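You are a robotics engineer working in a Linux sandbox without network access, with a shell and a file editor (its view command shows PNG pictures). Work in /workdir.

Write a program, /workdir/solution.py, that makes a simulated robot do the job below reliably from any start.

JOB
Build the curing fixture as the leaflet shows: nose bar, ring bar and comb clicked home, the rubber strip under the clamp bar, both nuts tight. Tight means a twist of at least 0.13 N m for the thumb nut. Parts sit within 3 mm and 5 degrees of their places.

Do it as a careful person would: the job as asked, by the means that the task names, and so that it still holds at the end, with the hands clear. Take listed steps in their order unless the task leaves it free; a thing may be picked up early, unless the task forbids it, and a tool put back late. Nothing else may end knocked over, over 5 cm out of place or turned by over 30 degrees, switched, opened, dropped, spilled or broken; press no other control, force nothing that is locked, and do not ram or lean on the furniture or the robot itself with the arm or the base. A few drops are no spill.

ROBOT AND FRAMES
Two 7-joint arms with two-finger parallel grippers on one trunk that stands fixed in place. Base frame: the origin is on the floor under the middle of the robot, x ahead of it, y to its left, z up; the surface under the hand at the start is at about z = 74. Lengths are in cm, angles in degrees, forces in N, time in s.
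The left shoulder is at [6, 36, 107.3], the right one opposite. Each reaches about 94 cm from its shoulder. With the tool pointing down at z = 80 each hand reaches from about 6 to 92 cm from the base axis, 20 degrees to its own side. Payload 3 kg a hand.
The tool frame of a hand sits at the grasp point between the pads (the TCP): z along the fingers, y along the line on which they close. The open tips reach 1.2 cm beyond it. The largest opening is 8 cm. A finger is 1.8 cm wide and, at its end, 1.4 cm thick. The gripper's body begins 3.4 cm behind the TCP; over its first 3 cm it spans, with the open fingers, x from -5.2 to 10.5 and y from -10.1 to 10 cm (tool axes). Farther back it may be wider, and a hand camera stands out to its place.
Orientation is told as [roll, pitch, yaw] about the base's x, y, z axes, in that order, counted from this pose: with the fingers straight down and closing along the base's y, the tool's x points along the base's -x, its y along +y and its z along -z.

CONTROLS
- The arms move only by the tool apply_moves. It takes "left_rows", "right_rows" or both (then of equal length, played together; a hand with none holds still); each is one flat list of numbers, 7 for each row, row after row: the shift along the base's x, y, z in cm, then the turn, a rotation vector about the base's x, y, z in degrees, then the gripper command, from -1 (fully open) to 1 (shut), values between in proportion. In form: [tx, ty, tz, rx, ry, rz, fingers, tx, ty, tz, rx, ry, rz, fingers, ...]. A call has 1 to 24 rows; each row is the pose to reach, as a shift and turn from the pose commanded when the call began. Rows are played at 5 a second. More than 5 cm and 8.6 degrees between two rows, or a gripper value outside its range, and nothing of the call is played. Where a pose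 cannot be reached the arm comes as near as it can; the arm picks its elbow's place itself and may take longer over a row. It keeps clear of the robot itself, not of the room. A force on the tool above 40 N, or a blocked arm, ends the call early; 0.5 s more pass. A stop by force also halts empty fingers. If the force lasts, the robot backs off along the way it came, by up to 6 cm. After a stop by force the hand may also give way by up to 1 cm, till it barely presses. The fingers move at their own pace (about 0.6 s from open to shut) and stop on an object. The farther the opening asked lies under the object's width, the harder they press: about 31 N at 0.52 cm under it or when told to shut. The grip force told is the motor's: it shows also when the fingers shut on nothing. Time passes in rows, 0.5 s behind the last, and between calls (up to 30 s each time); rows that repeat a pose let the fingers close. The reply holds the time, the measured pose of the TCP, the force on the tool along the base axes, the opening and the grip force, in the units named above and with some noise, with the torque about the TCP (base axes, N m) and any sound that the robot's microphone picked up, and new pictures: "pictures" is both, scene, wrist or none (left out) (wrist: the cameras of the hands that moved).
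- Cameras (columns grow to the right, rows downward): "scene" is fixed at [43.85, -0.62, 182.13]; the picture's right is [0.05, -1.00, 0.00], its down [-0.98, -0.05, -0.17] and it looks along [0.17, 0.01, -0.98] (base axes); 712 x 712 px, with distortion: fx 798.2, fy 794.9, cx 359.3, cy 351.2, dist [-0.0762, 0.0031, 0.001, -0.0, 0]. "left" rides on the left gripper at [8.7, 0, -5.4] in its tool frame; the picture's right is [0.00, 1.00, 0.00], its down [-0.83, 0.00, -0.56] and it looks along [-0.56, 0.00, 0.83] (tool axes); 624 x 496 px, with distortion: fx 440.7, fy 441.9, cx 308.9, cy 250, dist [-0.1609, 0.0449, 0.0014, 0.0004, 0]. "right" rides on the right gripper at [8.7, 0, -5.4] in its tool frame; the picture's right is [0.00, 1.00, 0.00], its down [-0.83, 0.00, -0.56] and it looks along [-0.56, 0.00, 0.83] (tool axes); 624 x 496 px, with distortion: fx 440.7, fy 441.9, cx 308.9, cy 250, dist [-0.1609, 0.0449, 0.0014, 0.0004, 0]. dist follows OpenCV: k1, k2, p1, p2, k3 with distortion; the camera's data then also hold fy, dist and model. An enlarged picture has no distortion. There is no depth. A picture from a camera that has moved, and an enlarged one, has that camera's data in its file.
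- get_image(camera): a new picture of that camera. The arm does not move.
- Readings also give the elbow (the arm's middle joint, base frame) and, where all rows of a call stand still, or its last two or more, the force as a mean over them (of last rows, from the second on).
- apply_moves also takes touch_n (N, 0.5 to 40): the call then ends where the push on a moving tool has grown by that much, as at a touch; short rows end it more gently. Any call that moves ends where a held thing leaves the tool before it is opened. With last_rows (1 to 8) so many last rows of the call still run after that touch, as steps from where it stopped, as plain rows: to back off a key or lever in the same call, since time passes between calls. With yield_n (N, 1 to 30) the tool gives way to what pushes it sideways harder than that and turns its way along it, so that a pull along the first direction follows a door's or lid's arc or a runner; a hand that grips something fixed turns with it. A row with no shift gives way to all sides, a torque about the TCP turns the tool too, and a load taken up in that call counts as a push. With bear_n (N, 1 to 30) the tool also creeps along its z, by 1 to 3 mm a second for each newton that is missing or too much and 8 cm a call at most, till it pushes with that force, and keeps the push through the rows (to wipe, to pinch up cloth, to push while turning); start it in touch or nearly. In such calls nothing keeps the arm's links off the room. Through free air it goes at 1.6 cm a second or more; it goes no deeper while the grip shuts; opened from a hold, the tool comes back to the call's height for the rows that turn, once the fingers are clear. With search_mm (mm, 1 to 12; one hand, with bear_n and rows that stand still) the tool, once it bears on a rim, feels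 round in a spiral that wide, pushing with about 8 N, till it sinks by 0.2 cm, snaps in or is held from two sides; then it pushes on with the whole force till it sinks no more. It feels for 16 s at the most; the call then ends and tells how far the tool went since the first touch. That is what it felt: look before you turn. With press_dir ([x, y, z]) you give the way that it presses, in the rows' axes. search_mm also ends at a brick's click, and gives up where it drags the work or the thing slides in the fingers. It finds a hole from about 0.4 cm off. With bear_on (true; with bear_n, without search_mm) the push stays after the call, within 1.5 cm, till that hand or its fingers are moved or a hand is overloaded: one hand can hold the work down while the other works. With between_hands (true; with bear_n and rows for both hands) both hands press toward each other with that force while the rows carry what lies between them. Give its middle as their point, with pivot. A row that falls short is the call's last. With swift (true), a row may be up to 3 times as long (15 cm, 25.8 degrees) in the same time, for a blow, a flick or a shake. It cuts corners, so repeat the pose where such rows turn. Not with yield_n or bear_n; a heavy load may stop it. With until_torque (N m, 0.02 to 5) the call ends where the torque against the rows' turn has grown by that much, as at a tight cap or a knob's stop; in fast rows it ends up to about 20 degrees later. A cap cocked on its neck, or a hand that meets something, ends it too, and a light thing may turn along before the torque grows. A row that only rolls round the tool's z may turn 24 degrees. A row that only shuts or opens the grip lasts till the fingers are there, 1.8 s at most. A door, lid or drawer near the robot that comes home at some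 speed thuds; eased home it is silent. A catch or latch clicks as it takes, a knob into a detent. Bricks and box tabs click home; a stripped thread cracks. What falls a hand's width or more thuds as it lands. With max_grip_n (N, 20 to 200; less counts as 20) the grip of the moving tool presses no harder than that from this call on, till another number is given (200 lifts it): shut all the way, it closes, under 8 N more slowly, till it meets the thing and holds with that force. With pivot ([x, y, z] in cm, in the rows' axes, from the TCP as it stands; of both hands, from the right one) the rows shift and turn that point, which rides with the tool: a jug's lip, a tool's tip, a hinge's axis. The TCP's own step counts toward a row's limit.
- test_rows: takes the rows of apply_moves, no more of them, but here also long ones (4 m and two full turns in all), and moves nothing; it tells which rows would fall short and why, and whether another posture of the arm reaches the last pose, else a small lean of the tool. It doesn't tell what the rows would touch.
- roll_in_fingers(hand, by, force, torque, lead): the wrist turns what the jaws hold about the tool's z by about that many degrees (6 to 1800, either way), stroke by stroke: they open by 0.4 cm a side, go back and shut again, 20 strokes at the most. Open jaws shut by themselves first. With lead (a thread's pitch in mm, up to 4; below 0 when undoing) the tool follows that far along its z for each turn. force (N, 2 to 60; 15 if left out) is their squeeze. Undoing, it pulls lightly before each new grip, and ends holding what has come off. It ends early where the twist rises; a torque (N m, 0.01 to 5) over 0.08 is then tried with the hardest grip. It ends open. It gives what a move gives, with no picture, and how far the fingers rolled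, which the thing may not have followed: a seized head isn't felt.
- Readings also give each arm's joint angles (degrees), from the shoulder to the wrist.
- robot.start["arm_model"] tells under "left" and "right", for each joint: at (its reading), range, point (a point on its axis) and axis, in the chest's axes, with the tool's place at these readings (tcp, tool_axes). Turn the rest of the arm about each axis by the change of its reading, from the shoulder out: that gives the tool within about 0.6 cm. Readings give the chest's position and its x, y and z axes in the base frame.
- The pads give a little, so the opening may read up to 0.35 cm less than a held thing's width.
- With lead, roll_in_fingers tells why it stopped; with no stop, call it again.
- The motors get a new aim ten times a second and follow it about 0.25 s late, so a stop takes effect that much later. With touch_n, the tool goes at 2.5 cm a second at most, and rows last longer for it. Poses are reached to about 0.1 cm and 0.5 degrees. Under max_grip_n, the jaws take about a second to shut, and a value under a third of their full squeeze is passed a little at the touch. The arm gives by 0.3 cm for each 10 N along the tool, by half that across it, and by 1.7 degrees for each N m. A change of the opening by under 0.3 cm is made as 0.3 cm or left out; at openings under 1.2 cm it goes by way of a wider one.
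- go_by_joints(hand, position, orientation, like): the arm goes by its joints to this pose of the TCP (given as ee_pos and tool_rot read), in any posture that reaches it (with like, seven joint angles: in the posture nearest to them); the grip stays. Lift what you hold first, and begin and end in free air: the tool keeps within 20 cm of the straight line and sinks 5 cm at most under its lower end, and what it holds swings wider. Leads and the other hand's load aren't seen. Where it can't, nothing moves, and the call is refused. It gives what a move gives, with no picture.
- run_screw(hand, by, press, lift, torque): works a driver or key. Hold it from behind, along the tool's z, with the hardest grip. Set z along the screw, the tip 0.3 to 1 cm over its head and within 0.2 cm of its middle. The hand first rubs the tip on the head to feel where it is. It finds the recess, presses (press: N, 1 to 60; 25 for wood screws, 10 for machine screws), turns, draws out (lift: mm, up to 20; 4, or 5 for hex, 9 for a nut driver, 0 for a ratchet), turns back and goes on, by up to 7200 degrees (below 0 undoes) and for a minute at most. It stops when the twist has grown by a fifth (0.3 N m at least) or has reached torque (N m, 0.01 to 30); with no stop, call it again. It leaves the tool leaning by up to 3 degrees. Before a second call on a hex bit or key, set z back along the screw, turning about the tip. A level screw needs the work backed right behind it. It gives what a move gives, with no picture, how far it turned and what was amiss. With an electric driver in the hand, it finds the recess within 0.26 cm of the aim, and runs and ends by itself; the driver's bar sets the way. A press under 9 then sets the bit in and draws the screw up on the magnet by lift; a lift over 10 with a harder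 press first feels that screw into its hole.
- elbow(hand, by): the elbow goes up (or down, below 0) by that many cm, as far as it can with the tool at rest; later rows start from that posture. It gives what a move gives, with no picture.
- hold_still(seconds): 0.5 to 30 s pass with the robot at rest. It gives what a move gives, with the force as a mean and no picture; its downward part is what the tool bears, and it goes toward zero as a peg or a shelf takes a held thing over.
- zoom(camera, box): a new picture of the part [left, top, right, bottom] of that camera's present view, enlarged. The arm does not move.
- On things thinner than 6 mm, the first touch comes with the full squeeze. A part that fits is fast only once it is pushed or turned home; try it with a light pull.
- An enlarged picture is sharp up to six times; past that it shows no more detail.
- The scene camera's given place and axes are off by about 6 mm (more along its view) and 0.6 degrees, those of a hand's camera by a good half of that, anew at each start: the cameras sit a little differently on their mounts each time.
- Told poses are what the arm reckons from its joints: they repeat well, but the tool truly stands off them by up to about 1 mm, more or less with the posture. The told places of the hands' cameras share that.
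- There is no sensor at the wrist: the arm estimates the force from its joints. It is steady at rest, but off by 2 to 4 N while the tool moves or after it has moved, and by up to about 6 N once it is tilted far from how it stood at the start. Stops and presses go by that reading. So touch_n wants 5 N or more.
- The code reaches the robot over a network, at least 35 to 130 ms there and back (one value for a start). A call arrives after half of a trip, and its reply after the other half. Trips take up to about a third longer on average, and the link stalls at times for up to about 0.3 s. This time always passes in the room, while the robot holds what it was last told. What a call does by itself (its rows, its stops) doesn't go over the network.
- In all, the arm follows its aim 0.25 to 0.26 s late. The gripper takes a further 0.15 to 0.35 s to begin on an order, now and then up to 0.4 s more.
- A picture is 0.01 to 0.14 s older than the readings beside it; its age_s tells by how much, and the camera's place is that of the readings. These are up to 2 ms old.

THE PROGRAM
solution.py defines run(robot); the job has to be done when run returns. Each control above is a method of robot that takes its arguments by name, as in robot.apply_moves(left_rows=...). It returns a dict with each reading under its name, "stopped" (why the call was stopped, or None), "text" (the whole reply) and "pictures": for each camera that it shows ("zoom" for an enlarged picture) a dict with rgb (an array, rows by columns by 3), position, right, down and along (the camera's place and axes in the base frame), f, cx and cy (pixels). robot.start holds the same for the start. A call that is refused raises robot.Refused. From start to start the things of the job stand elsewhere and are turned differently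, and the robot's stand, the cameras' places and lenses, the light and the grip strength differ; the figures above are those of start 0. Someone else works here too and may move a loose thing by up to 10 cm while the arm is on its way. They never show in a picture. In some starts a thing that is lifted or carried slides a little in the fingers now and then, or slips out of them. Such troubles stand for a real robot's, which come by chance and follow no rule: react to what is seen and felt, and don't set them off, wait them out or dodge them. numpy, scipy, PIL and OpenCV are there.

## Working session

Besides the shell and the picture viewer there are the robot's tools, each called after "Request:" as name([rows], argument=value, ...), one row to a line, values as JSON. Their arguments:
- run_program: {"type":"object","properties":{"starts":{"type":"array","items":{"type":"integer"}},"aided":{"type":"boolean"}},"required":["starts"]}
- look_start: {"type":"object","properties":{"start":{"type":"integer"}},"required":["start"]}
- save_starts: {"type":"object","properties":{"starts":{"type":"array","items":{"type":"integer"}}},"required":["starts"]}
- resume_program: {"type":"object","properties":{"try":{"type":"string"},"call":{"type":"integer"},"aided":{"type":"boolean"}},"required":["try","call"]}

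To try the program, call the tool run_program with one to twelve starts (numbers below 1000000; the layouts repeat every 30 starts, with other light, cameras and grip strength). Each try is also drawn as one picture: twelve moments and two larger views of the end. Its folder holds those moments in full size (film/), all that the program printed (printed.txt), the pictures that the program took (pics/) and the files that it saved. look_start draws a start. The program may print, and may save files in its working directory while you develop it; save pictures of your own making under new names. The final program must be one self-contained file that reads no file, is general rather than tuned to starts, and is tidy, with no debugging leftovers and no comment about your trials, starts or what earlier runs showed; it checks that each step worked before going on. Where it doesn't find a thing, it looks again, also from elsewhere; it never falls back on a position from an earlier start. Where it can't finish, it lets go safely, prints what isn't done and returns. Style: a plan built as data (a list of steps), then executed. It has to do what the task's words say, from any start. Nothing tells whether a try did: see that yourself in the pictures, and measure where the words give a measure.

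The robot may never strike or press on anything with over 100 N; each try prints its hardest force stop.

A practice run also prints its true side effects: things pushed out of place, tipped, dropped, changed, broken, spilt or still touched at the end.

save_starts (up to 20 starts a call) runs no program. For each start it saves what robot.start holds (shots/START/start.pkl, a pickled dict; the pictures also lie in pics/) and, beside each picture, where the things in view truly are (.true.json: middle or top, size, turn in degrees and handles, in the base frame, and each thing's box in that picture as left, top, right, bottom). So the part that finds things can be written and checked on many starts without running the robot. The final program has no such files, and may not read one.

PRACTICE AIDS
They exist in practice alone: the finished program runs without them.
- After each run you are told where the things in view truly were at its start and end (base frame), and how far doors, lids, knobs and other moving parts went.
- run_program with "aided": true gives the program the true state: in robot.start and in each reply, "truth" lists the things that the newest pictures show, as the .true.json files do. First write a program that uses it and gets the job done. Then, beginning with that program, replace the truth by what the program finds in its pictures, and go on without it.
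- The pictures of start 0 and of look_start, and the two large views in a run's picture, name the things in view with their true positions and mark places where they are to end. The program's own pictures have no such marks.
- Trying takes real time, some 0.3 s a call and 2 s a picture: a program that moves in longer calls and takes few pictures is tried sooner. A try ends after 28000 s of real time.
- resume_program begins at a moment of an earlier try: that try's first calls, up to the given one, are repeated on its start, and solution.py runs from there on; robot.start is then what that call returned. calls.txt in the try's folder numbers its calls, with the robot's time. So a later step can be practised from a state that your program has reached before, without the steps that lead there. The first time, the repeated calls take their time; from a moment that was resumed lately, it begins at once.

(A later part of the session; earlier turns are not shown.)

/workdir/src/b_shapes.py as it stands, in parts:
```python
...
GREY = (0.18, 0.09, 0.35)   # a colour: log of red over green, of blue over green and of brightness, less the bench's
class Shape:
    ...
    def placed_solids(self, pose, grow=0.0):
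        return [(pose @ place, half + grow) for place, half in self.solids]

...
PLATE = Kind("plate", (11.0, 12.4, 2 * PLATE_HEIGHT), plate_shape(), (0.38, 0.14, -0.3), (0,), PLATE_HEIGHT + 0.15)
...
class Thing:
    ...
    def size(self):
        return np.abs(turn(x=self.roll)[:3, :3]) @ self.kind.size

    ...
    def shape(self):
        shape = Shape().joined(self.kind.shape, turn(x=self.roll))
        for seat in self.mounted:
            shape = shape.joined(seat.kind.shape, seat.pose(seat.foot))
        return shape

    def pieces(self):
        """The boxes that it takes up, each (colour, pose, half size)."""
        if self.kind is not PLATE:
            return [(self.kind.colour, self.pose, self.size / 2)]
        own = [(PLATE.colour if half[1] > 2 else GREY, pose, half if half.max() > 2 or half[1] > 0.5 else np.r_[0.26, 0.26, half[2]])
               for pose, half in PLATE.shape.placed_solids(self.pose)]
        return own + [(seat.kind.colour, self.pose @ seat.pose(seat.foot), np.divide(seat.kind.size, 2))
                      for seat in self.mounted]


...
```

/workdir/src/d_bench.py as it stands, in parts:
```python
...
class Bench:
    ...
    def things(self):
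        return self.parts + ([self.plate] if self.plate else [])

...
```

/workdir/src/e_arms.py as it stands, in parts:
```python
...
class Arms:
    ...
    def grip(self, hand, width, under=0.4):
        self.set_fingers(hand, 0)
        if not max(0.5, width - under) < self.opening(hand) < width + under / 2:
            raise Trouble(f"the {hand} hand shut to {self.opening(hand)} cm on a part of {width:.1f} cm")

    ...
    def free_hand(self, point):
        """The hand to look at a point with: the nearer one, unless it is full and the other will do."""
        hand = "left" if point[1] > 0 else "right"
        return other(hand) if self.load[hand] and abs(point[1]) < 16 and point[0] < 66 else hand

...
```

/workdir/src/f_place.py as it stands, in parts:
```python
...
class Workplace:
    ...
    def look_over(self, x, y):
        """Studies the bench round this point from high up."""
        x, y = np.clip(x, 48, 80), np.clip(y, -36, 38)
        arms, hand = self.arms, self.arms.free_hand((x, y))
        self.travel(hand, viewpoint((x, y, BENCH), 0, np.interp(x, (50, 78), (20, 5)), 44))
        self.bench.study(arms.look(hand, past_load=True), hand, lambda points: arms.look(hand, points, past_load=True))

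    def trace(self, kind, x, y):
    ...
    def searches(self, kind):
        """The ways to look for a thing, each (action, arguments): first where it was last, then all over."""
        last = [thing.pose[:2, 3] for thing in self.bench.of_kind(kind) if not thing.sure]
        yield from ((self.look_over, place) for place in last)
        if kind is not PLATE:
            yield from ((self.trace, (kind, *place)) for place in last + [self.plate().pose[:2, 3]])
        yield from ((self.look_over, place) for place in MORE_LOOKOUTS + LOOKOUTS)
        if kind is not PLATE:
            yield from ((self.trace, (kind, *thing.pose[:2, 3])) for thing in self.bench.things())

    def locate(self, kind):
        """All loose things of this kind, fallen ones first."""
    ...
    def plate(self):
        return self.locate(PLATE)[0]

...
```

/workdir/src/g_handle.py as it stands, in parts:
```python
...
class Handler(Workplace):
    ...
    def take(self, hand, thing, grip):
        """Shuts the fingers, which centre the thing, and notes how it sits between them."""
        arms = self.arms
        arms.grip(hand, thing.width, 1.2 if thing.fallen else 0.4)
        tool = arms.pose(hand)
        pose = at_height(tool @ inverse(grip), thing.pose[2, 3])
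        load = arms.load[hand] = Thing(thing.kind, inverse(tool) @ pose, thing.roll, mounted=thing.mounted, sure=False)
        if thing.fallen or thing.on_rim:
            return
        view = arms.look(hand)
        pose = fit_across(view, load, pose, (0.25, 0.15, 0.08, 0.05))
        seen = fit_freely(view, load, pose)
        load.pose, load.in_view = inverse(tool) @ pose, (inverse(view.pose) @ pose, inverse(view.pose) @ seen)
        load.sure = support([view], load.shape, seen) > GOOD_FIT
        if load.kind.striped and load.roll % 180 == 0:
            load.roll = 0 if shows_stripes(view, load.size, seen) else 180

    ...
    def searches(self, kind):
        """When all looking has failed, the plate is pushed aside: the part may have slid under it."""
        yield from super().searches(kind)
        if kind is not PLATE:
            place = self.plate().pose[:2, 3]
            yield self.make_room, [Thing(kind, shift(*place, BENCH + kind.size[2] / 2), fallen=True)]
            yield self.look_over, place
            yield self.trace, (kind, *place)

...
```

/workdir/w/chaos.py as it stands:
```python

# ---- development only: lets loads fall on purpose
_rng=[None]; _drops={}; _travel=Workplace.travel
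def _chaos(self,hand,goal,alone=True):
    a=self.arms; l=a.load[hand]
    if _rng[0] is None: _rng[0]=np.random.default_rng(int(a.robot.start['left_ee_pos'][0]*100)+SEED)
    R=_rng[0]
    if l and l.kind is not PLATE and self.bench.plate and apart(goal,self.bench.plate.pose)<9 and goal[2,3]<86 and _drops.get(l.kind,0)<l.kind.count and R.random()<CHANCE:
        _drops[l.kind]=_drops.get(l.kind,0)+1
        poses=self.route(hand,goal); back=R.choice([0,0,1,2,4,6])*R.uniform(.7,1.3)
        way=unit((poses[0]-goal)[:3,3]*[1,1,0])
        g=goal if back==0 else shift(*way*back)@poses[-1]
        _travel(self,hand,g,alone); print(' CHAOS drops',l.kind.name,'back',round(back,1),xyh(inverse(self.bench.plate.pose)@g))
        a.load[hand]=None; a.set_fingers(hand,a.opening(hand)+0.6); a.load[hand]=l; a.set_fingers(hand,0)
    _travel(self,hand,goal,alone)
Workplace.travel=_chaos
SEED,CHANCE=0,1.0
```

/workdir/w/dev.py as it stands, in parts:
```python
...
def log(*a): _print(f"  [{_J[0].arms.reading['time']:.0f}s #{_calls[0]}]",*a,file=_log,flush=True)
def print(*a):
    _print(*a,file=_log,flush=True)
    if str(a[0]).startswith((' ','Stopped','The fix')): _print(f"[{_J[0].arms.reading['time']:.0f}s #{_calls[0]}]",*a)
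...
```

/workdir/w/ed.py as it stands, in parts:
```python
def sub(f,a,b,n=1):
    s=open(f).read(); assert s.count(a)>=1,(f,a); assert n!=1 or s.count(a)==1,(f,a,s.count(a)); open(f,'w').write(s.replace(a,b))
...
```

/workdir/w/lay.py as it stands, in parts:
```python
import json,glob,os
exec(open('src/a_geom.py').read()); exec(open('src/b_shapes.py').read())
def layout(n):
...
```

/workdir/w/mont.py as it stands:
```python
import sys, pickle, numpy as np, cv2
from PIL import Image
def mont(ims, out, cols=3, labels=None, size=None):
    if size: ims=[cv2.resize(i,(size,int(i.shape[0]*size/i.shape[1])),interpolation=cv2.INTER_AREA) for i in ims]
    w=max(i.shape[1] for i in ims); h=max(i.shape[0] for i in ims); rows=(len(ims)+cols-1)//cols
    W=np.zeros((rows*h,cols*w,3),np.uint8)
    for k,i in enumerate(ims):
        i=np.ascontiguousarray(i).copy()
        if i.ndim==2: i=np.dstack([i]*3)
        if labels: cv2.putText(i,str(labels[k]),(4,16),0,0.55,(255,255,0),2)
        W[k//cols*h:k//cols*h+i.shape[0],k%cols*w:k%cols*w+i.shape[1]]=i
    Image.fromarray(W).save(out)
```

```bash
cd /workdir; cat > w/t.py <<'E'
import sys; sys.path.insert(0,'w')
from ed import *
sub('src/f_place.py','''        arms, hand = self.arms, self.arms.free_hand((x, y))
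        self.travel''','''        arms, hand = self.arms, self.arms.free_hand((x, y))
        if not arms.load[hand]:
            arms.asked[hand] = 8.0
        self.travel''')
sub('src/f_place.py','''        if kind is not PLATE:
            yield from ((self.trace, (kind, *place)) for place in last + [self.plate().pose[:2, 3]])''','''        if last and kind is not PLATE:
            yield from ((self.trace, (kind, *place)) for place in last + [self.plate().pose[:2, 3]])''')
sub('src/f_place.py','for thing in self.bench.things())\n\n    def locate','for thing in self.bench.things()[::-1])\n\n    def locate')
sub('src/g_handle.py','''        arms.grip(hand, thing.width, 1.2 if thing.fallen else 0.4)
''','''        if thing.fallen:
            arms.grip(hand, max(thing.size[1:]), under=1.4)
        else:
            arms.grip(hand, thing.width)
''')
sub('src/b_shapes.py','''        own = [(PLATE.colour if half[1] > 2 else GREY, pose, half if half.max() > 2 or half[1] > 0.5 else np.r_[0.26, 0.26, half[2]])
               for pose, half in PLATE.shape.placed_solids(self.pose)]
        return own + [(seat.kind.colour, self.pose @ seat.pose(seat.foot), np.divide(seat.kind.size, 2))
                      for seat in self.mounted]
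''','''        pieces = []
        for pose, half in PLATE.shape.placed_solids(self.pose):
            if half[:2].max() < 0.2:    # a pin or stud, of which the shape has only the core
                half = np.r_[0.26, 0.26, half[2]]
            pieces.append((PLATE.colour if half[1] > 2 else GREY, pose, half))
        for seat in self.mounted:
            pieces.append((seat.kind.colour, self.pose @ seat.pose(seat.foot), np.divide(seat.kind.size, 2)))
        return pieces
''')
E
python3 w/t.py; cat w/ed.py; w/build.sh w/dev.py w/chaos.py
```

```text
def sub(f,a,b,n=1):
    s=open(f).read(); assert s.count(a)>=1,(f,a); assert n!=1 or s.count(a)==1,(f,a,s.count(a)); open(f,'w').write(s.replace(a,b))
def cut(f,a,b,new):
    s=open(f).read(); i=s.index(a); j=s.index(b,i) if b else len(s); open(f,'w').write(s[:i]+new+s[j:])
2060 solution.py
```

Request:
run_program(starts=[166,169,171,172,173,176])

```text
start 166: the program ran to its end; ended at 2879 s after 1315 calls; force stops 1, the hardest at 40 N; side effects: none; picture: runs/037_start166/film.png
truly, at the start (base frame, cm): fixture plate middle [62.3, -7.5, 76.6], turned 153.0 degrees; rubber strip middle [54.4, 20.9, 74.4], turned 58.0 degrees; clamp bar middle [65.5, 19.9, 74.4], turned -111.0 degrees; slotted nose bar middle [40.3, -18.4, 74.4], turned 30.0 degrees; brass ring bar middle [64.0, 7.2, 74.4], turned -9.0 degrees; cord comb middle [52.1, -25.8, 74.5], turned -30.0 degrees; thumb nut middle [68.0, -31.4, 74.7], turned 163.0 degrees; thumb nut middle [56.6, -19.8, 74.7], turned -83.0 degrees; blue connector middle [59.0, 38.0, 77.2], turned -90.0 degrees; beige connector middle [59.0, 41.2, 77.2], turned -90.0 degrees; blue connector middle [59.0, 44.4, 77.2], turned -90.0 degrees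; teal connector middle [59.0, 47.6, 77.2], turned -90.0 degrees; connector rack middle [59.0, 46.0, 74.8], turned -90.0 degrees; beige connector middle [59.0, 50.8, 77.2], turned -90.0 degrees; teal connector middle [59.0, 54.0, 77.2], turned -90.0 degrees
truly, at the end (base frame, cm): fixture plate middle [48.6, 7.8, 76.6], turned -31.0 degrees; rubber strip middle [46.2, 3.8, 77.1], turned 149.0 degrees; clamp bar middle [46.2, 3.8, 77.9], turned -31.0 degrees; slotted nose bar middle [51.1, 11.9, 77.2], turned 149.0 degrees; brass ring bar middle [49.4, 9.2, 77.2], turned -31.0 degrees; cord comb middle [47.9, 6.6, 77.7], turned -31.0 degrees; thumb nut middle [42.6, 5.9, 79.0], turned 58.0 degrees; thumb nut middle [49.8, 1.6, 79.0], turned -131.0 degrees; blue connector middle [59.0, 38.0, 77.2], turned -90.0 degrees; beige connector middle [59.0, 41.2, 77.2], turned -90.0 degrees; blue connector middle [59.0, 44.4, 77.2], turned -90.0 degrees; teal connector middle [59.0, 47.6, 77.2], turned -90.0 degrees; beige connector middle [59.0, 50.8, 77.2], turned -90.0 degrees; connector rack middle [59.0, 46.0, 74.8], turned -90.0 degrees; teal connector middle [59.0, 54.0, 77.2], turned -90.0 degrees; holder knob middle [68.5, 50.0, 75.4], turned -90.0 degrees
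[1241s #636]  trace thumb nut 0.00 90 (50.17,-8.69,75.23 h145.4) tilt [ 0.   -0.15] t053
[1241s #636]  push thumb nut ('plate', array([0.62, 9.98]), 'right', '(46.46,-9.67,76.70 h-3.5)', '(47.08,0.31,76.70 h-3.5)')
[1286s #655]  trace thumb nut 0.02 0 (46.82,-2.75,76.01 h139.7) tilt [0.  0.2] t055
[1286s #655]   the thumb nut is nowhere to be seen
[1322s #669]  trace thumb nut 0.04 90 (45.84,-10.95,75.96 h1.2) tilt [ 0.   -0.71] t056
[1348s #676]  trace thumb nut 0.02 0 (45.66,-2.74,76.12 h140.9) tilt [0.   0.28] t057
[1421s #718]  trace thumb nut 0.02 0 (46.67,-2.81,76.02 h30.2) tilt [ 0.   -0.35] t058
[1447s #725]  trace thumb nut 0.04 90 (45.85,-10.86,76.00 h179.5) tilt [0.  0.6] t059
[1476s #734]  trace thumb nut 0.00 0 (50.63,-10.75,74.80 h35.7) tilt [0.   0.12] t060
[1476s #734]  push thumb nut ('plate', array([0.66, 9.98]), 'right', '(46.56,-8.04,76.70 h-3.8)', '(47.22,1.94,76.70 h-3.8)')
[1520s #751]  trace thumb nut 0.02 0 (46.91,-1.34,76.32 h136.5) tilt [0.   0.18] t062
[1520s #751]   the thumb nut is nowhere to be seen
[1558s #765]  trace thumb nut 0.02 0 (46.98,-1.40,76.06 h26.5) tilt [ 0.  -0.3] t063
[1585s #772]  trace thumb nut 0.02 0 (46.47,-1.29,75.99 h121.8) tilt [0.   0.26] t064
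[1662s #815]  trace thumb nut 0.01 90 (46.25,-1.48,75.97 h157.3) tilt [0.   0.69] t065
[1688s #822]  trace thumb nut 0.01 90 (46.15,-9.44,75.81 h1.2) tilt [ 0.   -0.66] t066
[1716s #830]  trace thumb nut 0.00 0 (50.75,-10.08,75.10 h137.5) tilt [0.   0.63] t067
[1716s #830]  push thumb nut ('plate', array([0.68, 9.98]), 'left', '(46.71,-6.63,76.70 h-3.9)', '(47.38,3.35,76.70 h-3.9)')
[1779s #854]  trace thumb nut 0.01 0 (44.88,3.66,75.85 h124.6) tilt [0.   0.33] t069
[1779s #854]   the thumb nut is nowhere to be seen
[1832s #872]  trace thumb nut 0.02 90 (44.63,3.69,75.88 h-164.1) tilt [0.   0.33] t072
[1859s #879]  trace thumb nut 0.02 0 (50.81,3.17,75.43 h98.1) tilt [0.   0.34] t073
[1936s #921]  trace thumb nut 0.02 0 (49.41,3.28,75.68 h113.0) tilt [0.   0.36] t074
[1962s #928]  trace thumb nut 0.02 90 (47.47,3.73,75.36 h-4.6) tilt [0.  0.1] t075
[1989s #935]  trace thumb nut 0.00 90 (50.04,-6.62,76.48 h176.3) tilt [0.   0.09] t076
[1989s #935]  push thumb nut ('plate', array([0.65, 9.98]), 'right', '(47.02,-1.76,76.70 h-3.7)', '(47.66,8.22,76.70 h-3.7)')
[2080s #977]  trace thumb nut 0.14 90 (42.60,-15.37,74.95 h152.1) tilt [0.   0.32] t079
[2112s #986]  trace thumb nut 0.01 0 (48.49,4.94,75.87 h146.1) tilt [0.   0.48] t080
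[2879s #1315] The fixture is built.

start 169: the program ran to its end; ended at 7387 s after 2959 calls; force stops 0; side effects: none; picture: runs/037_start169/film.png
truly, at the start (base frame, cm): fixture plate middle [78.0, -4.4, 76.6], turned -75.0 degrees; rubber strip middle [56.8, 0.1, 74.4], turned 114.0 degrees; clamp bar middle [79.5, 14.4, 74.4], turned -139.0 degrees; slotted nose bar middle [80.0, -23.7, 74.4], turned -147.0 degrees; brass ring bar middle [65.3, 8.9, 74.4], turned 77.0 degrees; cord comb middle [57.8, -14.2, 74.5], turned -66.0 degrees; thumb nut middle [63.5, -21.7, 74.7], turned -80.0 degrees; thumb nut middle [65.5, -7.1, 74.7], turned -33.0 degrees; blue connector middle [74.0, 38.0, 77.2], turned -90.0 degrees; beige connector middle [74.0, 41.2, 77.2], turned -90.0 degrees; blue connector middle [74.0, 44.4, 77.2], turned -90.0 degrees; teal connector middle [74.0, 47.6, 77.2], turned -90.0 degrees; connector rack middle [74.0, 46.0, 74.8], turned -90.0 degrees; beige connector middle [74.0, 50.8, 77.2], turned -90.0 degrees; teal connector middle [74.0, 54.0, 77.2], turned -90.0 degrees; holder knob middle [83.5, 50.0, 75.4], turned -90.0 degrees
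truly, at the end (base frame, cm): fixture plate middle [49.8, 3.6, 76.6], turned -180.0 degrees; rubber strip middle [49.6, 6.4, 77.5], turned -180.0 degrees; clamp bar middle [79.5, 14.4, 74.4], turned -139.0 degrees; slotted nose bar middle [49.8, -1.2, 77.2], turned -180.0 degrees; brass ring bar middle [49.8, 2.0, 77.2], turned 0.0 degrees; cord comb middle [49.8, 5.0, 77.7], turned -180.0 degrees; thumb nut middle [63.5, -21.7, 74.7], turned -80.0 degrees; thumb nut middle [65.5, -7.1, 74.7], turned -33.0 degrees; blue connector middle [74.0, 38.0, 77.2], turned -90.0 degrees; beige connector middle [74.0, 41.2, 77.2], turned -90.0 degrees; blue connector middle [74.0, 44.4, 77.2], turned -90.0 degrees; connector rack middle [74.0, 46.0, 74.8], turned -90.0 degrees
6964s #2788]  trace rubber strip 0.93 90 (49.42,6.49,77.56 h-179.9) tilt [ 0.   -0.43] t153
[6964s #2788]  push rubber strip ('rubber strip', array([-0.,  2.]), 'left', '(49.42,6.49,77.56 h-179.9)', '(49.28,7.32,77.96 h-164.7)')
[7015s #2808]  trace rubber strip 0.93 90 (49.58,6.52,77.61 h-179.9) tilt [ 0.  -0.5] t154
[7015s #2808]  push rubber strip ('rubber strip', array([0., 2.]), 'left', '(49.58,6.52,77.61 h-179.9)', '(49.46,7.29,78.06 h-166.0)')
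[7063s #2828]  trace rubber strip 0.94 90 (49.58,6.48,77.54 h-180.0) tilt [ 0.   -0.42] t155
[7063s #2828]  push rubber strip ('rubber strip', array([-0.,  2.]), 'left', '(49.58,6.48,77.54 h-180.0)', '(49.44,7.33,77.94 h-164.7)')
[7110s #2848]  trace rubber strip 0.94 90 (49.55,6.50,77.60 h-0.1) tilt [-0.01  0.47] t156
[7110s #2848]  push rubber strip ('rubber strip', array([0.01, 2.  ]), 'left', '(49.55,6.50,77.60 h-0.1)', '(49.42,7.30,78.03 h14.4)')
[7156s #2867]  trace rubber strip 0.94 90 (49.54,6.46,77.59 h-0.0) tilt [-0.01  0.44] t157
[7156s #2867]  push rubber strip ('rubber strip', array([ 6., -0.]), 'right', '(49.54,6.46,77.59 h-0.0)', '(55.54,6.46,77.59 h-0.0)')
[7209s #2887]  trace rubber strip 0.90 90 (49.48,6.47,77.58 h-180.0) tilt [-0.  -0.5] t158
[7209s #2887]  push rubber strip ('rubber strip', array([-0.,  2.]), 'left', '(49.48,6.47,77.58 h-180.0)', '(49.35,7.24,78.02 h-166.0)')
[7257s #2907]  trace rubber strip 0.93 90 (49.61,6.43,77.58 h-0.1) tilt [0.   0.49] t159
[7257s #2907]  push rubber strip ('rubber strip', array([0., 2.]), 'left', '(49.61,6.43,77.58 h-0.1)', '(49.49,7.21,78.02 h14.2)')
[7306s #2927]  trace rubber strip 0.94 90 (49.60,6.52,77.57 h179.2) tilt [ 0.   -0.56] t160
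[7306s #2927]  push rubber strip ('rubber strip', array([-6.  ,  0.08]), 'left', '(49.60,6.52,77.57 h179.2)', '(43.60,6.61,77.57 h179.2)')
[7355s #2946]  trace rubber strip 0.96 90 (49.45,6.45,77.57 h-0.1) tilt [0.01 0.58] t161
[7355s #2946]  push rubber strip ('rubber strip', array([-0.01,  2.  ]), 'left', '(49.45,6.45,77.57 h-0.1)', '(49.34,7.14,78.06 h12.4)')
[7381s #2957]   the rubber strip cannot be got into a good grip
[7387s #2959] Stopped: the rubber strip cannot be got into a good grip. Not done: lay the rubber strip over the studs; lay the clamp bar on the strip; set the first nut on its stud; run the first nut down; set the second nut on its stud; run the second nut down; tighten the first nut; tighten the second nut; try the first nut again; make sure that all catches still hold; take the hands clear

start 171: the program ran to its end; ended at 2112 s after 896 calls; force stops 0; side effects: none; picture: runs/037_start171/film.png
truly, at the start (base frame, cm): fixture plate middle [63.1, -3.9, 76.6], turned 108.0 degrees; rubber strip middle [63.7, 11.8, 74.4], turned 2.0 degrees; clamp bar middle [76.5, 12.5, 74.4], turned -80.0 degrees; slotted nose bar middle [64.6, -28.0, 74.4], turned -149.0 degrees; brass ring bar middle [68.4, 20.3, 74.4], turned -135.0 degrees; cord comb middle [77.5, -15.7, 74.5], turned 133.0 degrees; thumb nut middle [74.7, -5.9, 74.7], turned 7.0 degrees; thumb nut middle [67.2, -15.1, 74.7], turned -77.0 degrees; blue connector middle [74.0, 38.0, 77.2], turned -90.0 degrees; beige connector middle [74.0, 41.2, 77.2], turned -90.0 degrees; blue connector middle [74.0, 44.4, 77.2], turned -90.0 degrees; teal connector middle [74.0, 47.6, 77.2], turned -90.0 degrees; connector rack middle [74.0, 46.0, 74.8], turned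 -90.0 degrees
truly, at the end (base frame, cm): fixture plate middle [50.3, 4.7, 76.6], turned 0.0 degrees; rubber strip middle [63.7, 11.8, 74.4], turned 2.0 degrees; clamp bar middle [76.5, 12.5, 74.4], turned -80.0 degrees; slotted nose bar middle [50.3, 9.5, 77.2], turned -180.0 degrees; brass ring bar middle [50.9, 7.6, 77.2], turned 0.0 degrees; cord comb middle [77.5, -15.7, 74.5], turned 133.0 degrees; thumb nut middle [74.7, -5.9, 74.7], turned 7.0 degrees; thumb nut middle [67.2, -15.1, 74.7], turned -77.0 degrees; blue connector middle [74.0, 38.0, 77.2], turned -90.0 degrees; beige connector middle [74.0, 41.2, 77.2], turned -90.0 degrees; blue connector middle [74.0, 44.4, 77.2], turned -90.0 degrees; teal connector middle [74.0, 47.6, 77.2], turned -90.0 degrees; beige connector middle [74.0, 50.8, 77.2], turned -90.0 degrees; connector rack middle [74.0, 46.0, 74.8], turned -90.0 degrees; holder knob middle [83.5, 50.0, 75.4], turned -90.0 degrees
1 h179.9)', '(44.99,7.77,77.31 h179.9)')
[1646s #714]  trace ring bar 0.87 90 (51.09,7.82,77.30 h-179.9) tilt [-0.   -0.01] t045
[1664s #721]   the left hand shut to 0.0 cm on a part of 1.2 cm
[1697s #736]  trace ring bar 0.82 90 (51.00,7.83,77.31 h-179.7) tilt [-0.   -0.03] t046
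[1697s #736]  push ring bar ('ring bar', array([-6.  , -0.03]), 'left', '(51.00,7.83,77.31 h-179.7)', '(45.00,7.80,77.31 h-179.7)')
[1742s #754]  trace ring bar 0.88 90 (50.93,7.85,77.29 h-179.6) tilt [ 0.   -0.05] t047
[1742s #754]  push ring bar ('ring bar', array([-6.  , -0.04]), 'left', '(50.93,7.85,77.29 h-179.6)', '(44.93,7.80,77.29 h-179.6)')
[1788s #771]  trace ring bar 0.88 90 (51.01,7.81,77.30 h179.8) tilt [-0.   -0.03] t048
[1805s #778]   the left hand shut to 0.0 cm on a part of 1.2 cm
[1837s #792]  trace ring bar 0.82 90 (50.90,7.78,77.30 h179.5) tilt [ 0.   -0.07] t049
[1837s #792]  push ring bar ('ring bar', array([-6.  ,  0.06]), 'left', '(50.90,7.78,77.30 h179.5)', '(44.90,7.84,77.30 h179.5)')
[1883s #810]  trace ring bar 0.89 90 (51.00,7.81,77.33 h0.1) tilt [ 0. -0.] t050
[1883s #810]  push ring bar ('ring bar', array([-6.  , -0.01]), 'left', '(51.00,7.81,77.33 h0.1)', '(45.00,7.80,77.33 h0.1)')
[1932s #829]  trace ring bar 0.88 90 (50.87,7.78,77.31 h179.9) tilt [ 0.   -0.02] t051
[1932s #829]  push ring bar ('ring bar', array([-6.  ,  0.01]), 'left', '(50.87,7.78,77.31 h179.9)', '(44.87,7.78,77.31 h179.9)')
[1979s #847]  trace ring bar 0.90 90 (50.95,7.79,77.33 h179.4) tilt [-0. -0.] t052
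[1979s #847]  push ring bar ('ring bar', array([ 6.  , -0.06]), 'right', '(50.95,7.79,77.33 h179.4)', '(56.95,7.73,77.33 h179.4)')
[2041s #868]  trace ring bar 0.70 90 (50.83,7.79,77.31 h0.5) tilt [-0.    0.04] t053
[2041s #868]  push ring bar ('ring bar', array([-6.  , -0.05]), 'left', '(50.83,7.79,77.31 h0.5)', '(44.83,7.74,77.31 h0.5)')
[2089s #887]  trace ring bar 0.88 90 (50.90,7.84,77.47 h0.0) tilt [-0.    0.34] t054
[2107s #894]   the left hand shut to 0.0 cm on a part of 1.2 cm
[2112s #896] Stopped: the left hand shut to 0.0 cm on a part of 1.2 cm. Not done: lay the ring bar on its pins; click the ring bar home; stand the comb in its pocket; click the comb home; lay the rubber strip over the studs; lay the clamp bar on the strip; set the first nut on its stud; run the first nut down; set the second nut on its stud; run the second nut down; tighten the first nut; tighten the second nut; try the first nut again; make sure that all catches still hold; take the hands clear

start 172: the program ran to its end; ended at 3636 s after 1811 calls; force stops 0; side effects: none; picture: runs/037_start172/film.png
truly, at the start (base frame, cm): fixture plate middle [47.4, -18.8, 76.6], turned -102.0 degrees; rubber strip middle [59.2, -16.2, 74.4], turned -107.0 degrees; clamp bar middle [35.9, -1.4, 74.4], turned 56.0 degrees; slotted nose bar middle [57.9, 9.0, 74.4], turned -98.0 degrees; brass ring bar middle [54.7, 20.9, 74.4], turned 54.0 degrees; cord comb middle [50.0, 2.0, 74.5], turned -69.0 degrees; thumb nut middle [44.7, -6.2, 74.7], turned 49.0 degrees; thumb nut middle [60.2, -2.2, 74.7], turned 151.0 degrees; blue connector middle [59.0, 33.0, 77.2], turned -90.0 degrees; beige connector middle [59.0, 36.2, 77.2], turned -90.0 degrees; blue connector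 middle [59.0, 39.4, 77.2], turned -90.0 degrees; teal connector middle [59.0, 42.6, 77.2], turned -90.0 degrees; connector rack middle [59.0, 41.0, 74.8], turned -90.0 degrees; beige connector middle [59.0, 45.8, 77.2], turned -90.0 degrees; holder knob middle [68.5, 45.0, 75.4], turned -90.0 degrees; teal connector middle [59.0, 49.0, 77.2], turned -90.0 degrees
truly, at the end (base frame, cm): fixture plate middle [47.5, 4.3, 76.6], turned -179.0 degrees; rubber strip middle [47.4, 9.1, 77.1], turned 1.0 degrees; clamp bar middle [47.5, 9.1, 77.9], turned -179.0 degrees; slotted nose bar middle [47.5, -0.5, 77.2], turned 1.0 degrees; brass ring bar middle [47.5, 2.7, 77.2], turned 1.0 degrees; cord comb middle [47.4, 5.7, 77.7], turned 1.0 degrees; thumb nut middle [51.0, 7.5, 77.7], turned 120.0 degrees; thumb nut middle [54.0, 21.9, 74.9], turned -149.0 degrees; beige connector middle [59.0, 36.2, 77.2], turned -90.0 degrees; blue connector middle [59.0, 39.4, 77.2], turned -90.0 degrees; blue connector middle [59.0, 33.0, 77.2], turned -90.0 degrees; teal connector middle [59.0, 42.6, 77.2], turned -90.0 degrees; beige connector middle [59.0, 45.8, 77.2], turned -90.0 degrees; connector rack middle [59.0, 41.0, 74.8], turned -90.0 degrees; teal connector middle [59.0, 49.0, 77.2], turned -90.0 degrees; holder knob middle [68.5, 45.0, 75.4], turned -90.0 degrees
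s #1248]  trace thumb nut 0.14 90 (54.16,21.91,74.84 h25.3) tilt [0.  0.3] t098
[2464s #1255]  trace thumb nut 0.02 90 (45.68,-1.09,76.50 h0.4) tilt [ 0.   -0.23] t099
[2566s #1314]  trace thumb nut 0.14 90 (54.00,22.04,74.93 h137.2) tilt [0.   0.23] t102
[2592s #1321]  trace thumb nut 0.02 90 (46.72,-0.96,75.94 h179.4) tilt [ 0.   -0.39] t103
[2696s #1383]  trace thumb nut 0.14 90 (54.07,21.97,74.88 h118.6) tilt [ 0.   -0.06] t105
[2722s #1390]  trace thumb nut 0.01 90 (45.59,-1.05,76.58 h179.6) tilt [0.   0.27] t106
[2794s #1432]   the thumb nut cannot be got into a good grip
[2843s #1454]  trace thumb nut 0.14 90 (54.10,21.97,75.00 h45.7) tilt [0.   0.13] t109
[2870s #1461]  trace thumb nut 0.00 90 (48.41,9.09,75.07 h51.8) tilt [0.   0.35] t110
[2945s #1504]  trace thumb nut 0.13 90 (54.16,21.91,74.92 h137.6) tilt [0.   0.18] t112
[2971s #1511]  trace thumb nut 0.02 90 (45.77,-0.96,75.97 h0.6) tilt [0.   0.42] t113
[3056s #1563]  trace thumb nut 0.14 90 (54.06,21.94,74.88 h137.3) tilt [0.   0.23] t115
[3083s #1570]  trace thumb nut 0.02 0 (47.14,-0.92,75.92 h158.0) tilt [ 0.   -0.17] t116
[3159s #1612]  trace thumb nut 0.14 90 (54.04,22.12,74.86 h32.9) tilt [0.   0.32] t118
[3187s #1619]  trace thumb nut 0.02 90 (45.78,-1.04,75.82 h-4.1) tilt [0.   0.25] t119
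[3263s #1662]  trace thumb nut 0.15 90 (54.10,21.98,74.95 h138.9) tilt [0.   0.25] t121
[3289s #1669]  trace thumb nut 0.03 90 (47.47,-1.09,76.06 h-178.3) tilt [ 0.   -0.18] t122
[3329s #1688]   the thumb nut is not where it was
[3362s #1702]  trace thumb nut 0.14 90 (54.06,22.04,74.92 h138.6) tilt [0.   0.24] t124
[3390s #1709]  trace thumb nut 0.00 0 (49.09,-0.69,75.95 h53.0) tilt [ 0.   -0.68] t125
[3431s #1728]   the thumb nut is not where it was
[3463s #1742]  trace thumb nut 0.14 90 (54.08,21.98,74.95 h38.9) tilt [0.   0.23] t127
[3490s #1749]  trace thumb nut 0.00 0 (49.21,-0.53,76.94 h34.2) tilt [0.   0.29] t128
[3530s #1769]   the thumb nut is not where it was
[3565s #1784]  trace thumb nut 0.16 90 (54.09,22.01,74.92 h-40.6) tilt [ 0.   -0.24] t130
[3594s #1791]  trace thumb nut 0.00 0 (47.71,-0.67,75.45 h154.7) tilt [ 0.  -0.6] t131
[3633s #1810]   the thumb nut is not where it was
[3636s #1811] Stopped: the thumb nut is not where it was. Not done: set the first nut on its stud; run the first nut down; set the second nut on its stud; run the second nut down; tighten the first nut; tighten the second nut; try the first nut again; make sure that all catches still hold; take the hands clear

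start 173: the program ran to its end; ended at 1936 s after 1026 calls; force stops 0; side effects: none; picture: runs/037_start173/film.png
truly, at the start (base frame, cm): fixture plate middle [47.2, -0.8, 76.6], turned -95.0 degrees; rubber strip middle [53.5, 16.2, 74.4], turned 167.0 degrees; clamp bar middle [65.6, 27.0, 74.4], turned 91.0 degrees; slotted nose bar middle [60.3, -15.5, 74.4], turned 5.0 degrees; brass ring bar middle [43.0, 13.8, 74.4], turned -56.0 degrees; cord comb middle [59.4, 6.5, 74.5], turned -39.0 degrees; thumb nut middle [67.7, -7.9, 74.7], turned 95.0 degrees; thumb nut middle [59.9, -5.0, 74.7], turned 59.0 degrees; leaflet middle [84.0, -0.9, 87.3], turned -88.0 degrees; blue connector middle [59.0, 43.0, 77.2], turned -90.0 degrees; beige connector middle [59.0, 46.2, 77.2], turned -90.0 degrees; blue connector middle [59.0, 49.4, 77.2], turned -90.0 degrees; teal connector middle [59.0, 52.6, 77.2], turned -90.0 degrees; connector rack middle [59.0, 51.0, 74.8], turned -90.0 degrees
truly, at the end (base frame, cm): fixture plate middle [46.2, -3.3, 76.6], turned 177.0 degrees; rubber strip middle [46.4, 1.4, 77.1], turned -3.0 degrees; clamp bar middle [46.4, 1.4, 77.9], turned 177.0 degrees; slotted nose bar middle [46.0, -8.1, 77.2], turned -3.0 degrees; brass ring bar middle [46.1, -4.9, 77.2], turned 177.0 degrees; cord comb middle [46.3, -1.9, 77.7], turned -3.0 degrees; thumb nut middle [50.6, 1.2, 79.0], turned -55.0 degrees; thumb nut middle [42.2, 1.6, 79.0], turned 76.0 degrees
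[116s #71]  CHAOS drops nose bar back 5.5 (-4.95,7.40,3.77 h0.5)
[119s #73]   the nose bar slipped out of the right hand
[145s #87]  trace nose bar 0.87 90 (50.88,-10.70,74.99 h-179.9) tilt [-0.   0.2] t003
[195s #113]   the nose bar slipped out of the right hand
[221s #131]   the nose bar slipped out of the right hand
[292s #187]   the ring bar slipped out of the right hand
[362s #240]   the comb slipped out of the left hand
[433s #281]  CHAOS drops comb back 3.6 (-0.29,-4.94,6.04 h0.5)
[436s #283]   the comb slipped out of the left hand
[497s #315]   the right hand shut to 0.0 cm on a part of 1.8 cm
[629s #408]  CHAOS drops rubber strip back 2.3 (-1.06,-6.68,5.55 h-0.3)
[632s #410]   the rubber strip slipped out of the left hand
[726s #474]  CHAOS drops clamp bar back 6.0 (-3.67,-9.37,5.45 h0.5)
[729s #476]   the clamp bar slipped out of the left hand
[816s #538]  CHAOS drops thumb nut back 1.0 (-5.03,-4.11,5.85 h78.2)
[819s #540]   the thumb nut slipped out of the right hand
[848s #559]  CHAOS drops thumb nut back 3.3 (-6.99,-2.77,5.86 h48.2)
[851s #561]   the thumb nut slipped out of the right hand
[908s #599]   the thumb nut slipped out of the right hand
[939s #620]   the thumb nut slipped out of the right hand
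[1161s #685]  trace thumb nut 0.23 90 (52.72,0.55,75.09 h-7.6) tilt [0.   0.22] t070
[1161s #685]  push thumb nut ('thumb nut', array([ 1.79, -5.73]), 'right', '(52.72,0.55,75.09 h-7.6)', '(54.51,-5.18,75.09 h-7.6)')
[1196s #699]  push thumb nut ('thumb nut', array([1.97, 5.67]), 'right', '(53.09,0.36,74.94 h-174.1)', '(55.06,6.03,74.94 h-174.1)')
[1239s #720]  trace thumb nut 0.15 90 (52.66,2.42,74.88 h135.0) tilt [0.   0.45] t072
[1265s #727]  trace thumb nut 0.21 90 (52.71,2.37,74.98 h38.4) tilt [0.   0.14] t073
[1265s #727]  push thumb nut ('thumb nut', array([ 1.87, -2.35]), 'left', '(52.71,2.37,74.98 h38.4)', '(54.58,0.02,74.98 h38.4)')
[1324s #750]  trace thumb nut 0.06 0 (46.26,-3.76,75.90 h129.0) tilt [ 0.   -0.04] t074
[1351s #758]  trace thumb nut 0.21 90 (52.61,2.38,74.98 h-176.2) tilt [ 0.   -0.03] t075
[1351s #758]  push thumb nut ('thumb nut', array([ 2.89, -5.26]), 'left', '(52.61,2.38,74.98 h-176.2)', '(55.50,-2.87,74.98 h-176.2)')
[1410s #784]  trace thumb nut 0.23 90 (53.54,-0.69,74.84 h89.5) tilt [ 0. -0.] t076
[1936s #1026] The fixture is built.

start 176: the program ran to its end; ended at 7037 s after 2865 calls; force stops 0; side effects: none; picture: runs/037_start176/film.png
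truly, at the start (base frame, cm): fixture plate middle [67.5, 1.0, 76.6], turned -90.0 degrees; rubber strip middle [72.6, 25.0, 74.4], turned 64.0 degrees; clamp bar middle [80.6, 25.4, 74.4], turned 119.0 degrees; slotted nose bar middle [46.3, -0.2, 74.4], turned 119.0 degrees; brass ring bar middle [79.2, 8.1, 74.4], turned -63.0 degrees; cord comb middle [65.8, -18.0, 74.5], turned 52.0 degrees; thumb nut middle [65.8, 14.4, 74.7], turned 172.0 degrees; thumb nut middle [66.4, -10.9, 74.7], turned -119.0 degrees; blue connector middle [69.0, 43.0, 77.2], turned -90.0 degrees; beige connector middle [69.0, 46.2, 77.2], turned -90.0 degrees; blue connector middle [69.0, 49.4, 77.2], turned -90.0 degrees; teal connector middle [69.0, 52.6, 77.2], turned -90.0 degrees; connector rack middle [69.0, 51.0, 74.8], turned -90.0 degrees; beige connector middle [69.0, 55.8, 77.2], turned -90.0 degrees; teal connector middle [69.0, 59.0, 77.2], turned -90.0 degrees; holder knob middle [78.5, 55.0, 75.4], turned -90.0 degrees
truly, at the end (base frame, cm): fixture plate middle [49.4, -1.0, 76.6], turned 0.0 degrees; rubber strip middle [50.0, -4.6, 77.1], turned 179.0 degrees; clamp bar middle [80.6, 25.4, 74.4], turned 119.0 degrees; slotted nose bar middle [49.4, 3.8, 77.2], turned 180.0 degrees; brass ring bar middle [49.4, 0.6, 77.2], turned 0.0 degrees; cord comb middle [49.4, -2.4, 77.7], turned 0.0 degrees; thumb nut middle [65.8, 14.4, 74.7], turned 172.0 degrees; thumb nut middle [66.4, -10.9, 74.7], turned -119.0 degrees
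4.62,77.51 h179.9) tilt [-0.   -0.03] t150
[6642s #2712]  push rubber strip ('rubber strip', array([-6.  ,  0.01]), 'right', '(49.90,-4.62,77.51 h179.9)', '(43.90,-4.61,77.51 h179.9)')
[6683s #2730]  trace rubber strip 0.90 90 (50.00,-4.43,77.55 h-179.9) tilt [ 0.   -0.45] t151
[6683s #2730]  push rubber strip ('rubber strip', array([-6.  , -0.01]), 'left', '(50.00,-4.43,77.55 h-179.9)', '(44.00,-4.43,77.55 h-179.9)')
[6738s #2750]  trace rubber strip 0.94 0 (49.87,-4.51,77.11 h180.0) tilt [-0.    0.02] t152
[6738s #2750]  push rubber strip ('rubber strip', array([-6.,  0.]), 'left', '(49.87,-4.51,77.11 h180.0)', '(43.87,-4.51,77.11 h180.0)')
[6789s #2768]  trace rubber strip 0.91 0 (49.96,-4.52,77.24 h-0.0) tilt [ 0.01 -0.19] t153
[6789s #2768]  push rubber strip ('rubber strip', array([-6.,  0.]), 'right', '(49.96,-4.52,77.24 h-0.0)', '(43.96,-4.51,77.24 h-0.0)')
[6833s #2785]  trace rubber strip 0.92 0 (50.04,-4.62,77.09 h179.8) tilt [-0.01  0.  ] t154
[6833s #2785]  push rubber strip ('rubber strip', array([-6.  ,  0.02]), 'right', '(50.04,-4.62,77.09 h179.8)', '(44.04,-4.59,77.09 h179.8)')
[6872s #2801]  trace rubber strip 0.90 90 (49.92,-4.40,77.55 h-0.2) tilt [0.   0.41] t155
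[6872s #2801]  push rubber strip ('rubber strip', array([-6.  ,  0.03]), 'left', '(49.92,-4.40,77.55 h-0.2)', '(43.92,-4.37,77.55 h-0.2)')
[6924s #2820]  trace rubber strip 0.93 0 (49.99,-4.47,77.10 h179.7) tilt [-0.   -0.01] t156
[6924s #2820]  push rubber strip ('rubber strip', array([-6.  ,  0.03]), 'right', '(49.99,-4.47,77.10 h179.7)', '(43.99,-4.44,77.10 h179.7)')
[6964s #2837]  trace rubber strip 0.91 0 (49.92,-4.43,77.43 h179.8) tilt [0.   0.45] t157
[6964s #2837]  push rubber strip ('rubber strip', array([-6.  ,  0.02]), 'right', '(49.92,-4.43,77.43 h179.8)', '(43.92,-4.41,77.43 h179.8)')
[7003s #2852]  trace rubber strip 0.89 90 (50.05,-4.48,77.53 h-180.0) tilt [ 0.   -0.02] t158
[7003s #2852]  push rubber strip ('rubber strip', array([-6., -0.]), 'right', '(50.05,-4.48,77.53 h-180.0)', '(44.05,-4.48,77.53 h-180.0)')
[7030s #2862]   the rubber strip cannot be got into a good grip
[7037s #2865] Stopped: the rubber strip cannot be got into a good grip. Not done: lay the rubber strip over the studs; lay the clamp bar on the strip; set the first nut on its stud; run the first nut down; set the second nut on its stud; run the second nut down; tighten the first nut; tighten the second nut; try the first nut again; make sure that all catches still hold; take the hands clear
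```

```bash
cd /workdir; for s in 171 176 169; do echo == $s; grep -n -m1 -A26 "CHAOS drops $( [ $s = 171 ] && echo ring || echo rubber)" runs/037_start$s/log.txt | cut -c1-200; done
```

```text
== 171
78: CHAOS drops ring bar back 1.2 (0.80,2.54,4.28 h179.7)
79-  the ring bar slipped out of the left hand
80-  [265s #154] note ring bar 0 0.00 (50.98,1.42,74.45 h179.9) False
81-  [270s #156] look_over 50 -1
82-  [273s #159] note plate 0 0.88 (50.42,-1.26,76.70 h-0.3) True
83-  [278s #161] sight plate 0 0.88 (50.12,-1.14,76.70 h-0.4) moved [-0.29  0.11 -0.09] o014
84-  [278s #161] seat ring bar foot None [0.18]
85-  [281s #163] sight plate 0 0.88 (50.13,-1.19,76.70 h-0.4) moved [ 0.02 -0.07  0.08] o015
86-  [281s #163] seat ring bar foot None [0.31]
87-  [281s #163] look_over 51 1
88-  [307s #173] note ring bar 90 0.88 (51.08,1.68,77.29 h175.8) True
89- trace ring bar 0.88 90 (51.08,1.68,77.29 h175.8) tilt [-0.   -0.05] t016
90-  [307s #173] approach ring bar FALLEN left [ -4.37  -0.08   1.63 -61.36  -4.25 168.11] open 1.76 76 65.4
91-  the left hand shut to 0.0 cm on a part of 1.2 cm
92-  [326s #180] look_over 50 -1
93-  [329s #183] note plate 0 0.87 (50.39,-1.24,76.70 h-0.2) True
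94-  [329s #183] look_over 51 2
95-  [357s #193] note ring bar 90 0.89 (51.19,1.77,77.30 h-2.8) True
96- trace ring bar 0.89 90 (51.19,1.77,77.30 h-2.8) tilt [-0.    0.04] t017
97- push ring bar ('plate', array([0.12, 6.  ]), 'left', '(50.35,-1.21,76.70 h-1.2)', '(50.47,4.79,76.70 h-1.2)')
98-  [357s #193] approach plate  left [ -0.   -7.7   0.7  -0.   -0.  -90. ] open 0.0 -1 55.0
99-  [368s #195] sight plate 0 0.91 (50.16,-1.00,76.70 h0.2) moved [-0.2   0.21  1.37] o018
100-  [380s #203] look_over 51 2
101-  [385s #206] note plate 0 0.90 (50.35,4.86,76.70 h0.4) True
102-  [405s #213] note ring bar 0 0.87 (51.11,7.37,77.42 h179.9) True
103- trace ring bar 0.87 0 (51.11,7.37,77.42 h179.9) tilt [-0.    0.69] t019
104-  [405s #213] approach ring bar FALLEN left [  -4.17    1.06    1.11   38.4   -61.32 -153.46] open 2.3 75 58.0
== 176
152: CHAOS drops rubber strip back 1.2 (0.80,-3.76,5.47 h179.5)
153-  the rubber strip slipped out of the left hand
154-  [559s #333] note rubber strip 0 0.00 (50.01,-4.53,74.40 h179.9) False
155-  [566s #336] UNWOUND left [2.5, -2.5, -3.5, 126.3, -0.1, 56.3, -1.2]
156-  [566s #336] look_over 49 -1
157-  [570s #339] note plate 0 0.92 (49.37,-0.93,76.70 h-0.1) True
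158-  [575s #341] sight plate 0 0.91 (49.27,-0.90,76.70 h-0.4) moved [-0.1   0.04 -0.25] o025
159-  [575s #341] seat rubber strip foot None [0.15]
160-  [578s #343] sight plate 0 0.84 (49.25,-0.96,76.70 h-0.4) moved [-0.07 -0.09  0.05] o026
161-  [578s #343] seat rubber strip foot None [0.13]
162-  [578s #343] look_over 50 -5
163-  [593s #351] note rubber strip 90 0.89 (49.90,-4.56,77.50 h-180.0) True
164- trace rubber strip 0.89 90 (49.90,-4.56,77.50 h-180.0) tilt [ 0.   -0.08] t027
165- push rubber strip ('rubber strip', array([-6., -0.]), 'left', '(49.90,-4.56,77.50 h-180.0)', '(43.90,-4.56,77.50 h-180.0)')
166-  [593s #351] approach rubber strip FALLEN left [-14.17  -0.55   1.19  28.8  -19.53 117.48] open 0.0 20 56.1
167-  [625s #362] look_over 44 -5
168-  [645s #371] note rubber strip 0 0.94 (50.02,-4.44,77.13 h-0.0) True
169- trace rubber strip 0.94 0 (50.02,-4.44,77.13 h-0.0) tilt [ 0.   -0.01] t028
170- push rubber strip ('rubber strip', array([-6.,  0.]), 'left', '(50.02,-4.44,77.13 h-0.0)', '(44.02,-4.43,77.13 h-0.0)')
171-  [645s #371] approach rubber strip FALLEN left [ 14.18   0.43   1.2  -12.75 -22.29 -59.07] open 0.0 19 56.3
172-  [674s #380] look_over 44 -4
173-  [694s #389] note rubber strip 90 0.90 (49.95,-4.48,77.51 h179.7) True
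174- trace rubber strip 0.90 90 (49.95,-4.48,77.51 h179.7) tilt [-0.   -0.09] t029
175- push rubber strip ('rubber strip', array([-6.  ,  0.03]), 'right', '(49.95,-4.48,77.51 h179.7)', '(43.95,-4.45,77.51 h179.7)')
176-  [694s #389] approach rubber strip FALLEN right [ -14.17    0.3     1.25  -22.85   -9.58 -117.92] open 0.0 -13 51.9
177-  [719s #398] look_over 44 -4
178-  [736s #406] note rubber strip 0 0.91 (50.07,-4.44,77.39 h-179.8) True
== 169
143: CHAOS drops rubber strip back 1.7 (0.15,-2.88,5.45 h179.9)
144-  the rubber strip slipped out of the right hand
145-  [546s #321] note rubber strip 0 0.00 (49.55,6.46,74.40 h179.8) False
146-  [554s #324] look_over 50 4
147-  [558s #327] note plate 0 0.81 (49.73,3.50,76.70 h-179.9) True
148-  [563s #329] sight plate 0 0.79 (49.76,3.52,76.70 h-179.8) moved [-0.03 -0.02  0.09] o028
149-  [563s #329] seat rubber strip foot None [0.13]
150-  [570s #332] sight plate 0 0.73 (49.74,3.54,76.70 h-179.7) moved [ 0.04 -0.03  0.11] o029
151-  [570s #332] seat rubber strip foot None [0.3]
152-  [570s #332] look_over 50 6
153-  [594s #341] note rubber strip 90 0.93 (49.46,6.46,77.59 h-179.8) True
154- trace rubber strip 0.93 90 (49.46,6.46,77.59 h-179.8) tilt [ 0.   -0.48] t030
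155- push rubber strip ('rubber strip', array([6.  , 0.02]), 'right', '(49.46,6.46,77.59 h-179.8)', '(55.46,6.48,77.59 h-179.8)')
156-  [594s #341] approach rubber strip FALLEN right [ 17.54  -0.48   1.15  21.11 -16.4  -34.83] open 0.0 47 42.8
157-  [621s #350] look_over 55 6
158-  [648s #361] note rubber strip 90 0.91 (49.59,6.44,77.56 h-0.2) True
159- trace rubber strip 0.91 90 (49.59,6.44,77.56 h-0.2) tilt [0.   0.44] t031
160- push rubber strip ('rubber strip', array([0., 2.]), 'left', '(49.59,6.44,77.56 h-0.2)', '(49.46,7.27,77.96 h14.8)')
161-  [648s #361] approach rubber strip FALLEN left [   3.06  -10.83    6.51  -41.88  -42.31 -114.05] open 0.0 -33 53.8
162-  [670s #370] look_over 49 7
163-  [694s #379] note rubber strip 90 0.93 (49.56,6.44,77.55 h179.9) True
164- trace rubber strip 0.93 90 (49.56,6.44,77.55 h179.9) tilt [ 0.   -0.47] t032
165- push rubber strip ('rubber strip', array([0.01, 2.  ]), 'left', '(49.56,6.44,77.55 h179.9)', '(49.44,7.24,77.98 h-165.6)')
166-  [694s #379] approach rubber strip FALLEN left [ -3.03  10.62   6.82  38.09 -36.76  52.72] open 0.0 -33 53.7
167-  [720s #390] look_over 49 7
168-  [743s #399] note rubber strip 90 0.94 (49.55,6.42,77.56 h-180.0) True
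169- trace rubber strip 0.94 90 (49.55,6.42,77.56 h-180.0) tilt [-0.   -0.48] t033
```

```bash
cd /workdir; cat w/show.py; python3 w/show.py 1 1200 runs/037_start171/t046.jpg runs/037_start176/t152.jpg runs/037_start169/t155.jpg
```

```text
import sys,glob; sys.path.insert(0,'w')
from mont import *
fs=[f for a in sys.argv[3:] for f in sorted(glob.glob(a))]
mont([np.array(Image.open(f).convert('RGB')) for f in fs],'w/a.png',int(sys.argv[1]),[f.split('/')[-1][:-4] for f in fs],size=int(sys.argv[2]))
```

```bash
cd /workdir; cat > w/slips.py <<'E'
import re,glob,sys,numpy as np
for f in sorted(glob.glob('runs/0*_start*/log.txt')):
    if f.split('/')[1][:3] in ('037',): continue
    L=open(f).read().split('\n'); plate=None; take=None
    for i,l in enumerate(L):
        m=re.search(r'(note|sight) plate \d+ \S+ \(([-\d.]+),([-\d.]+)',l)
        if m: plate=np.array([float(m[2]),float(m[3])])
        m=re.search(r'pos \[([-\d.]+), ([-\d.]+), ([-\d.]+)\].*left the tool',l)
        if m and plate is not None:
            p=np.array([float(m[k]) for k in (1,2,3)]); kind=L[i+1].strip()[4:].split(' slipped')[0]
            tr=any('trace' in x for x in L[i:i+25])
            print(f.split('/')[1],kind,'dist %.1f'%np.linalg.norm(p[:2]-plate),'z',p[2],'TRACE'*tr)
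E
python3 w/slips.py | awk '{print}' | sort -t' ' -k1,1 | column -c 200 | head -60; ls -d runs/0*_start*/log.txt | wc -l
```

```text
70bash: column: command not found
```

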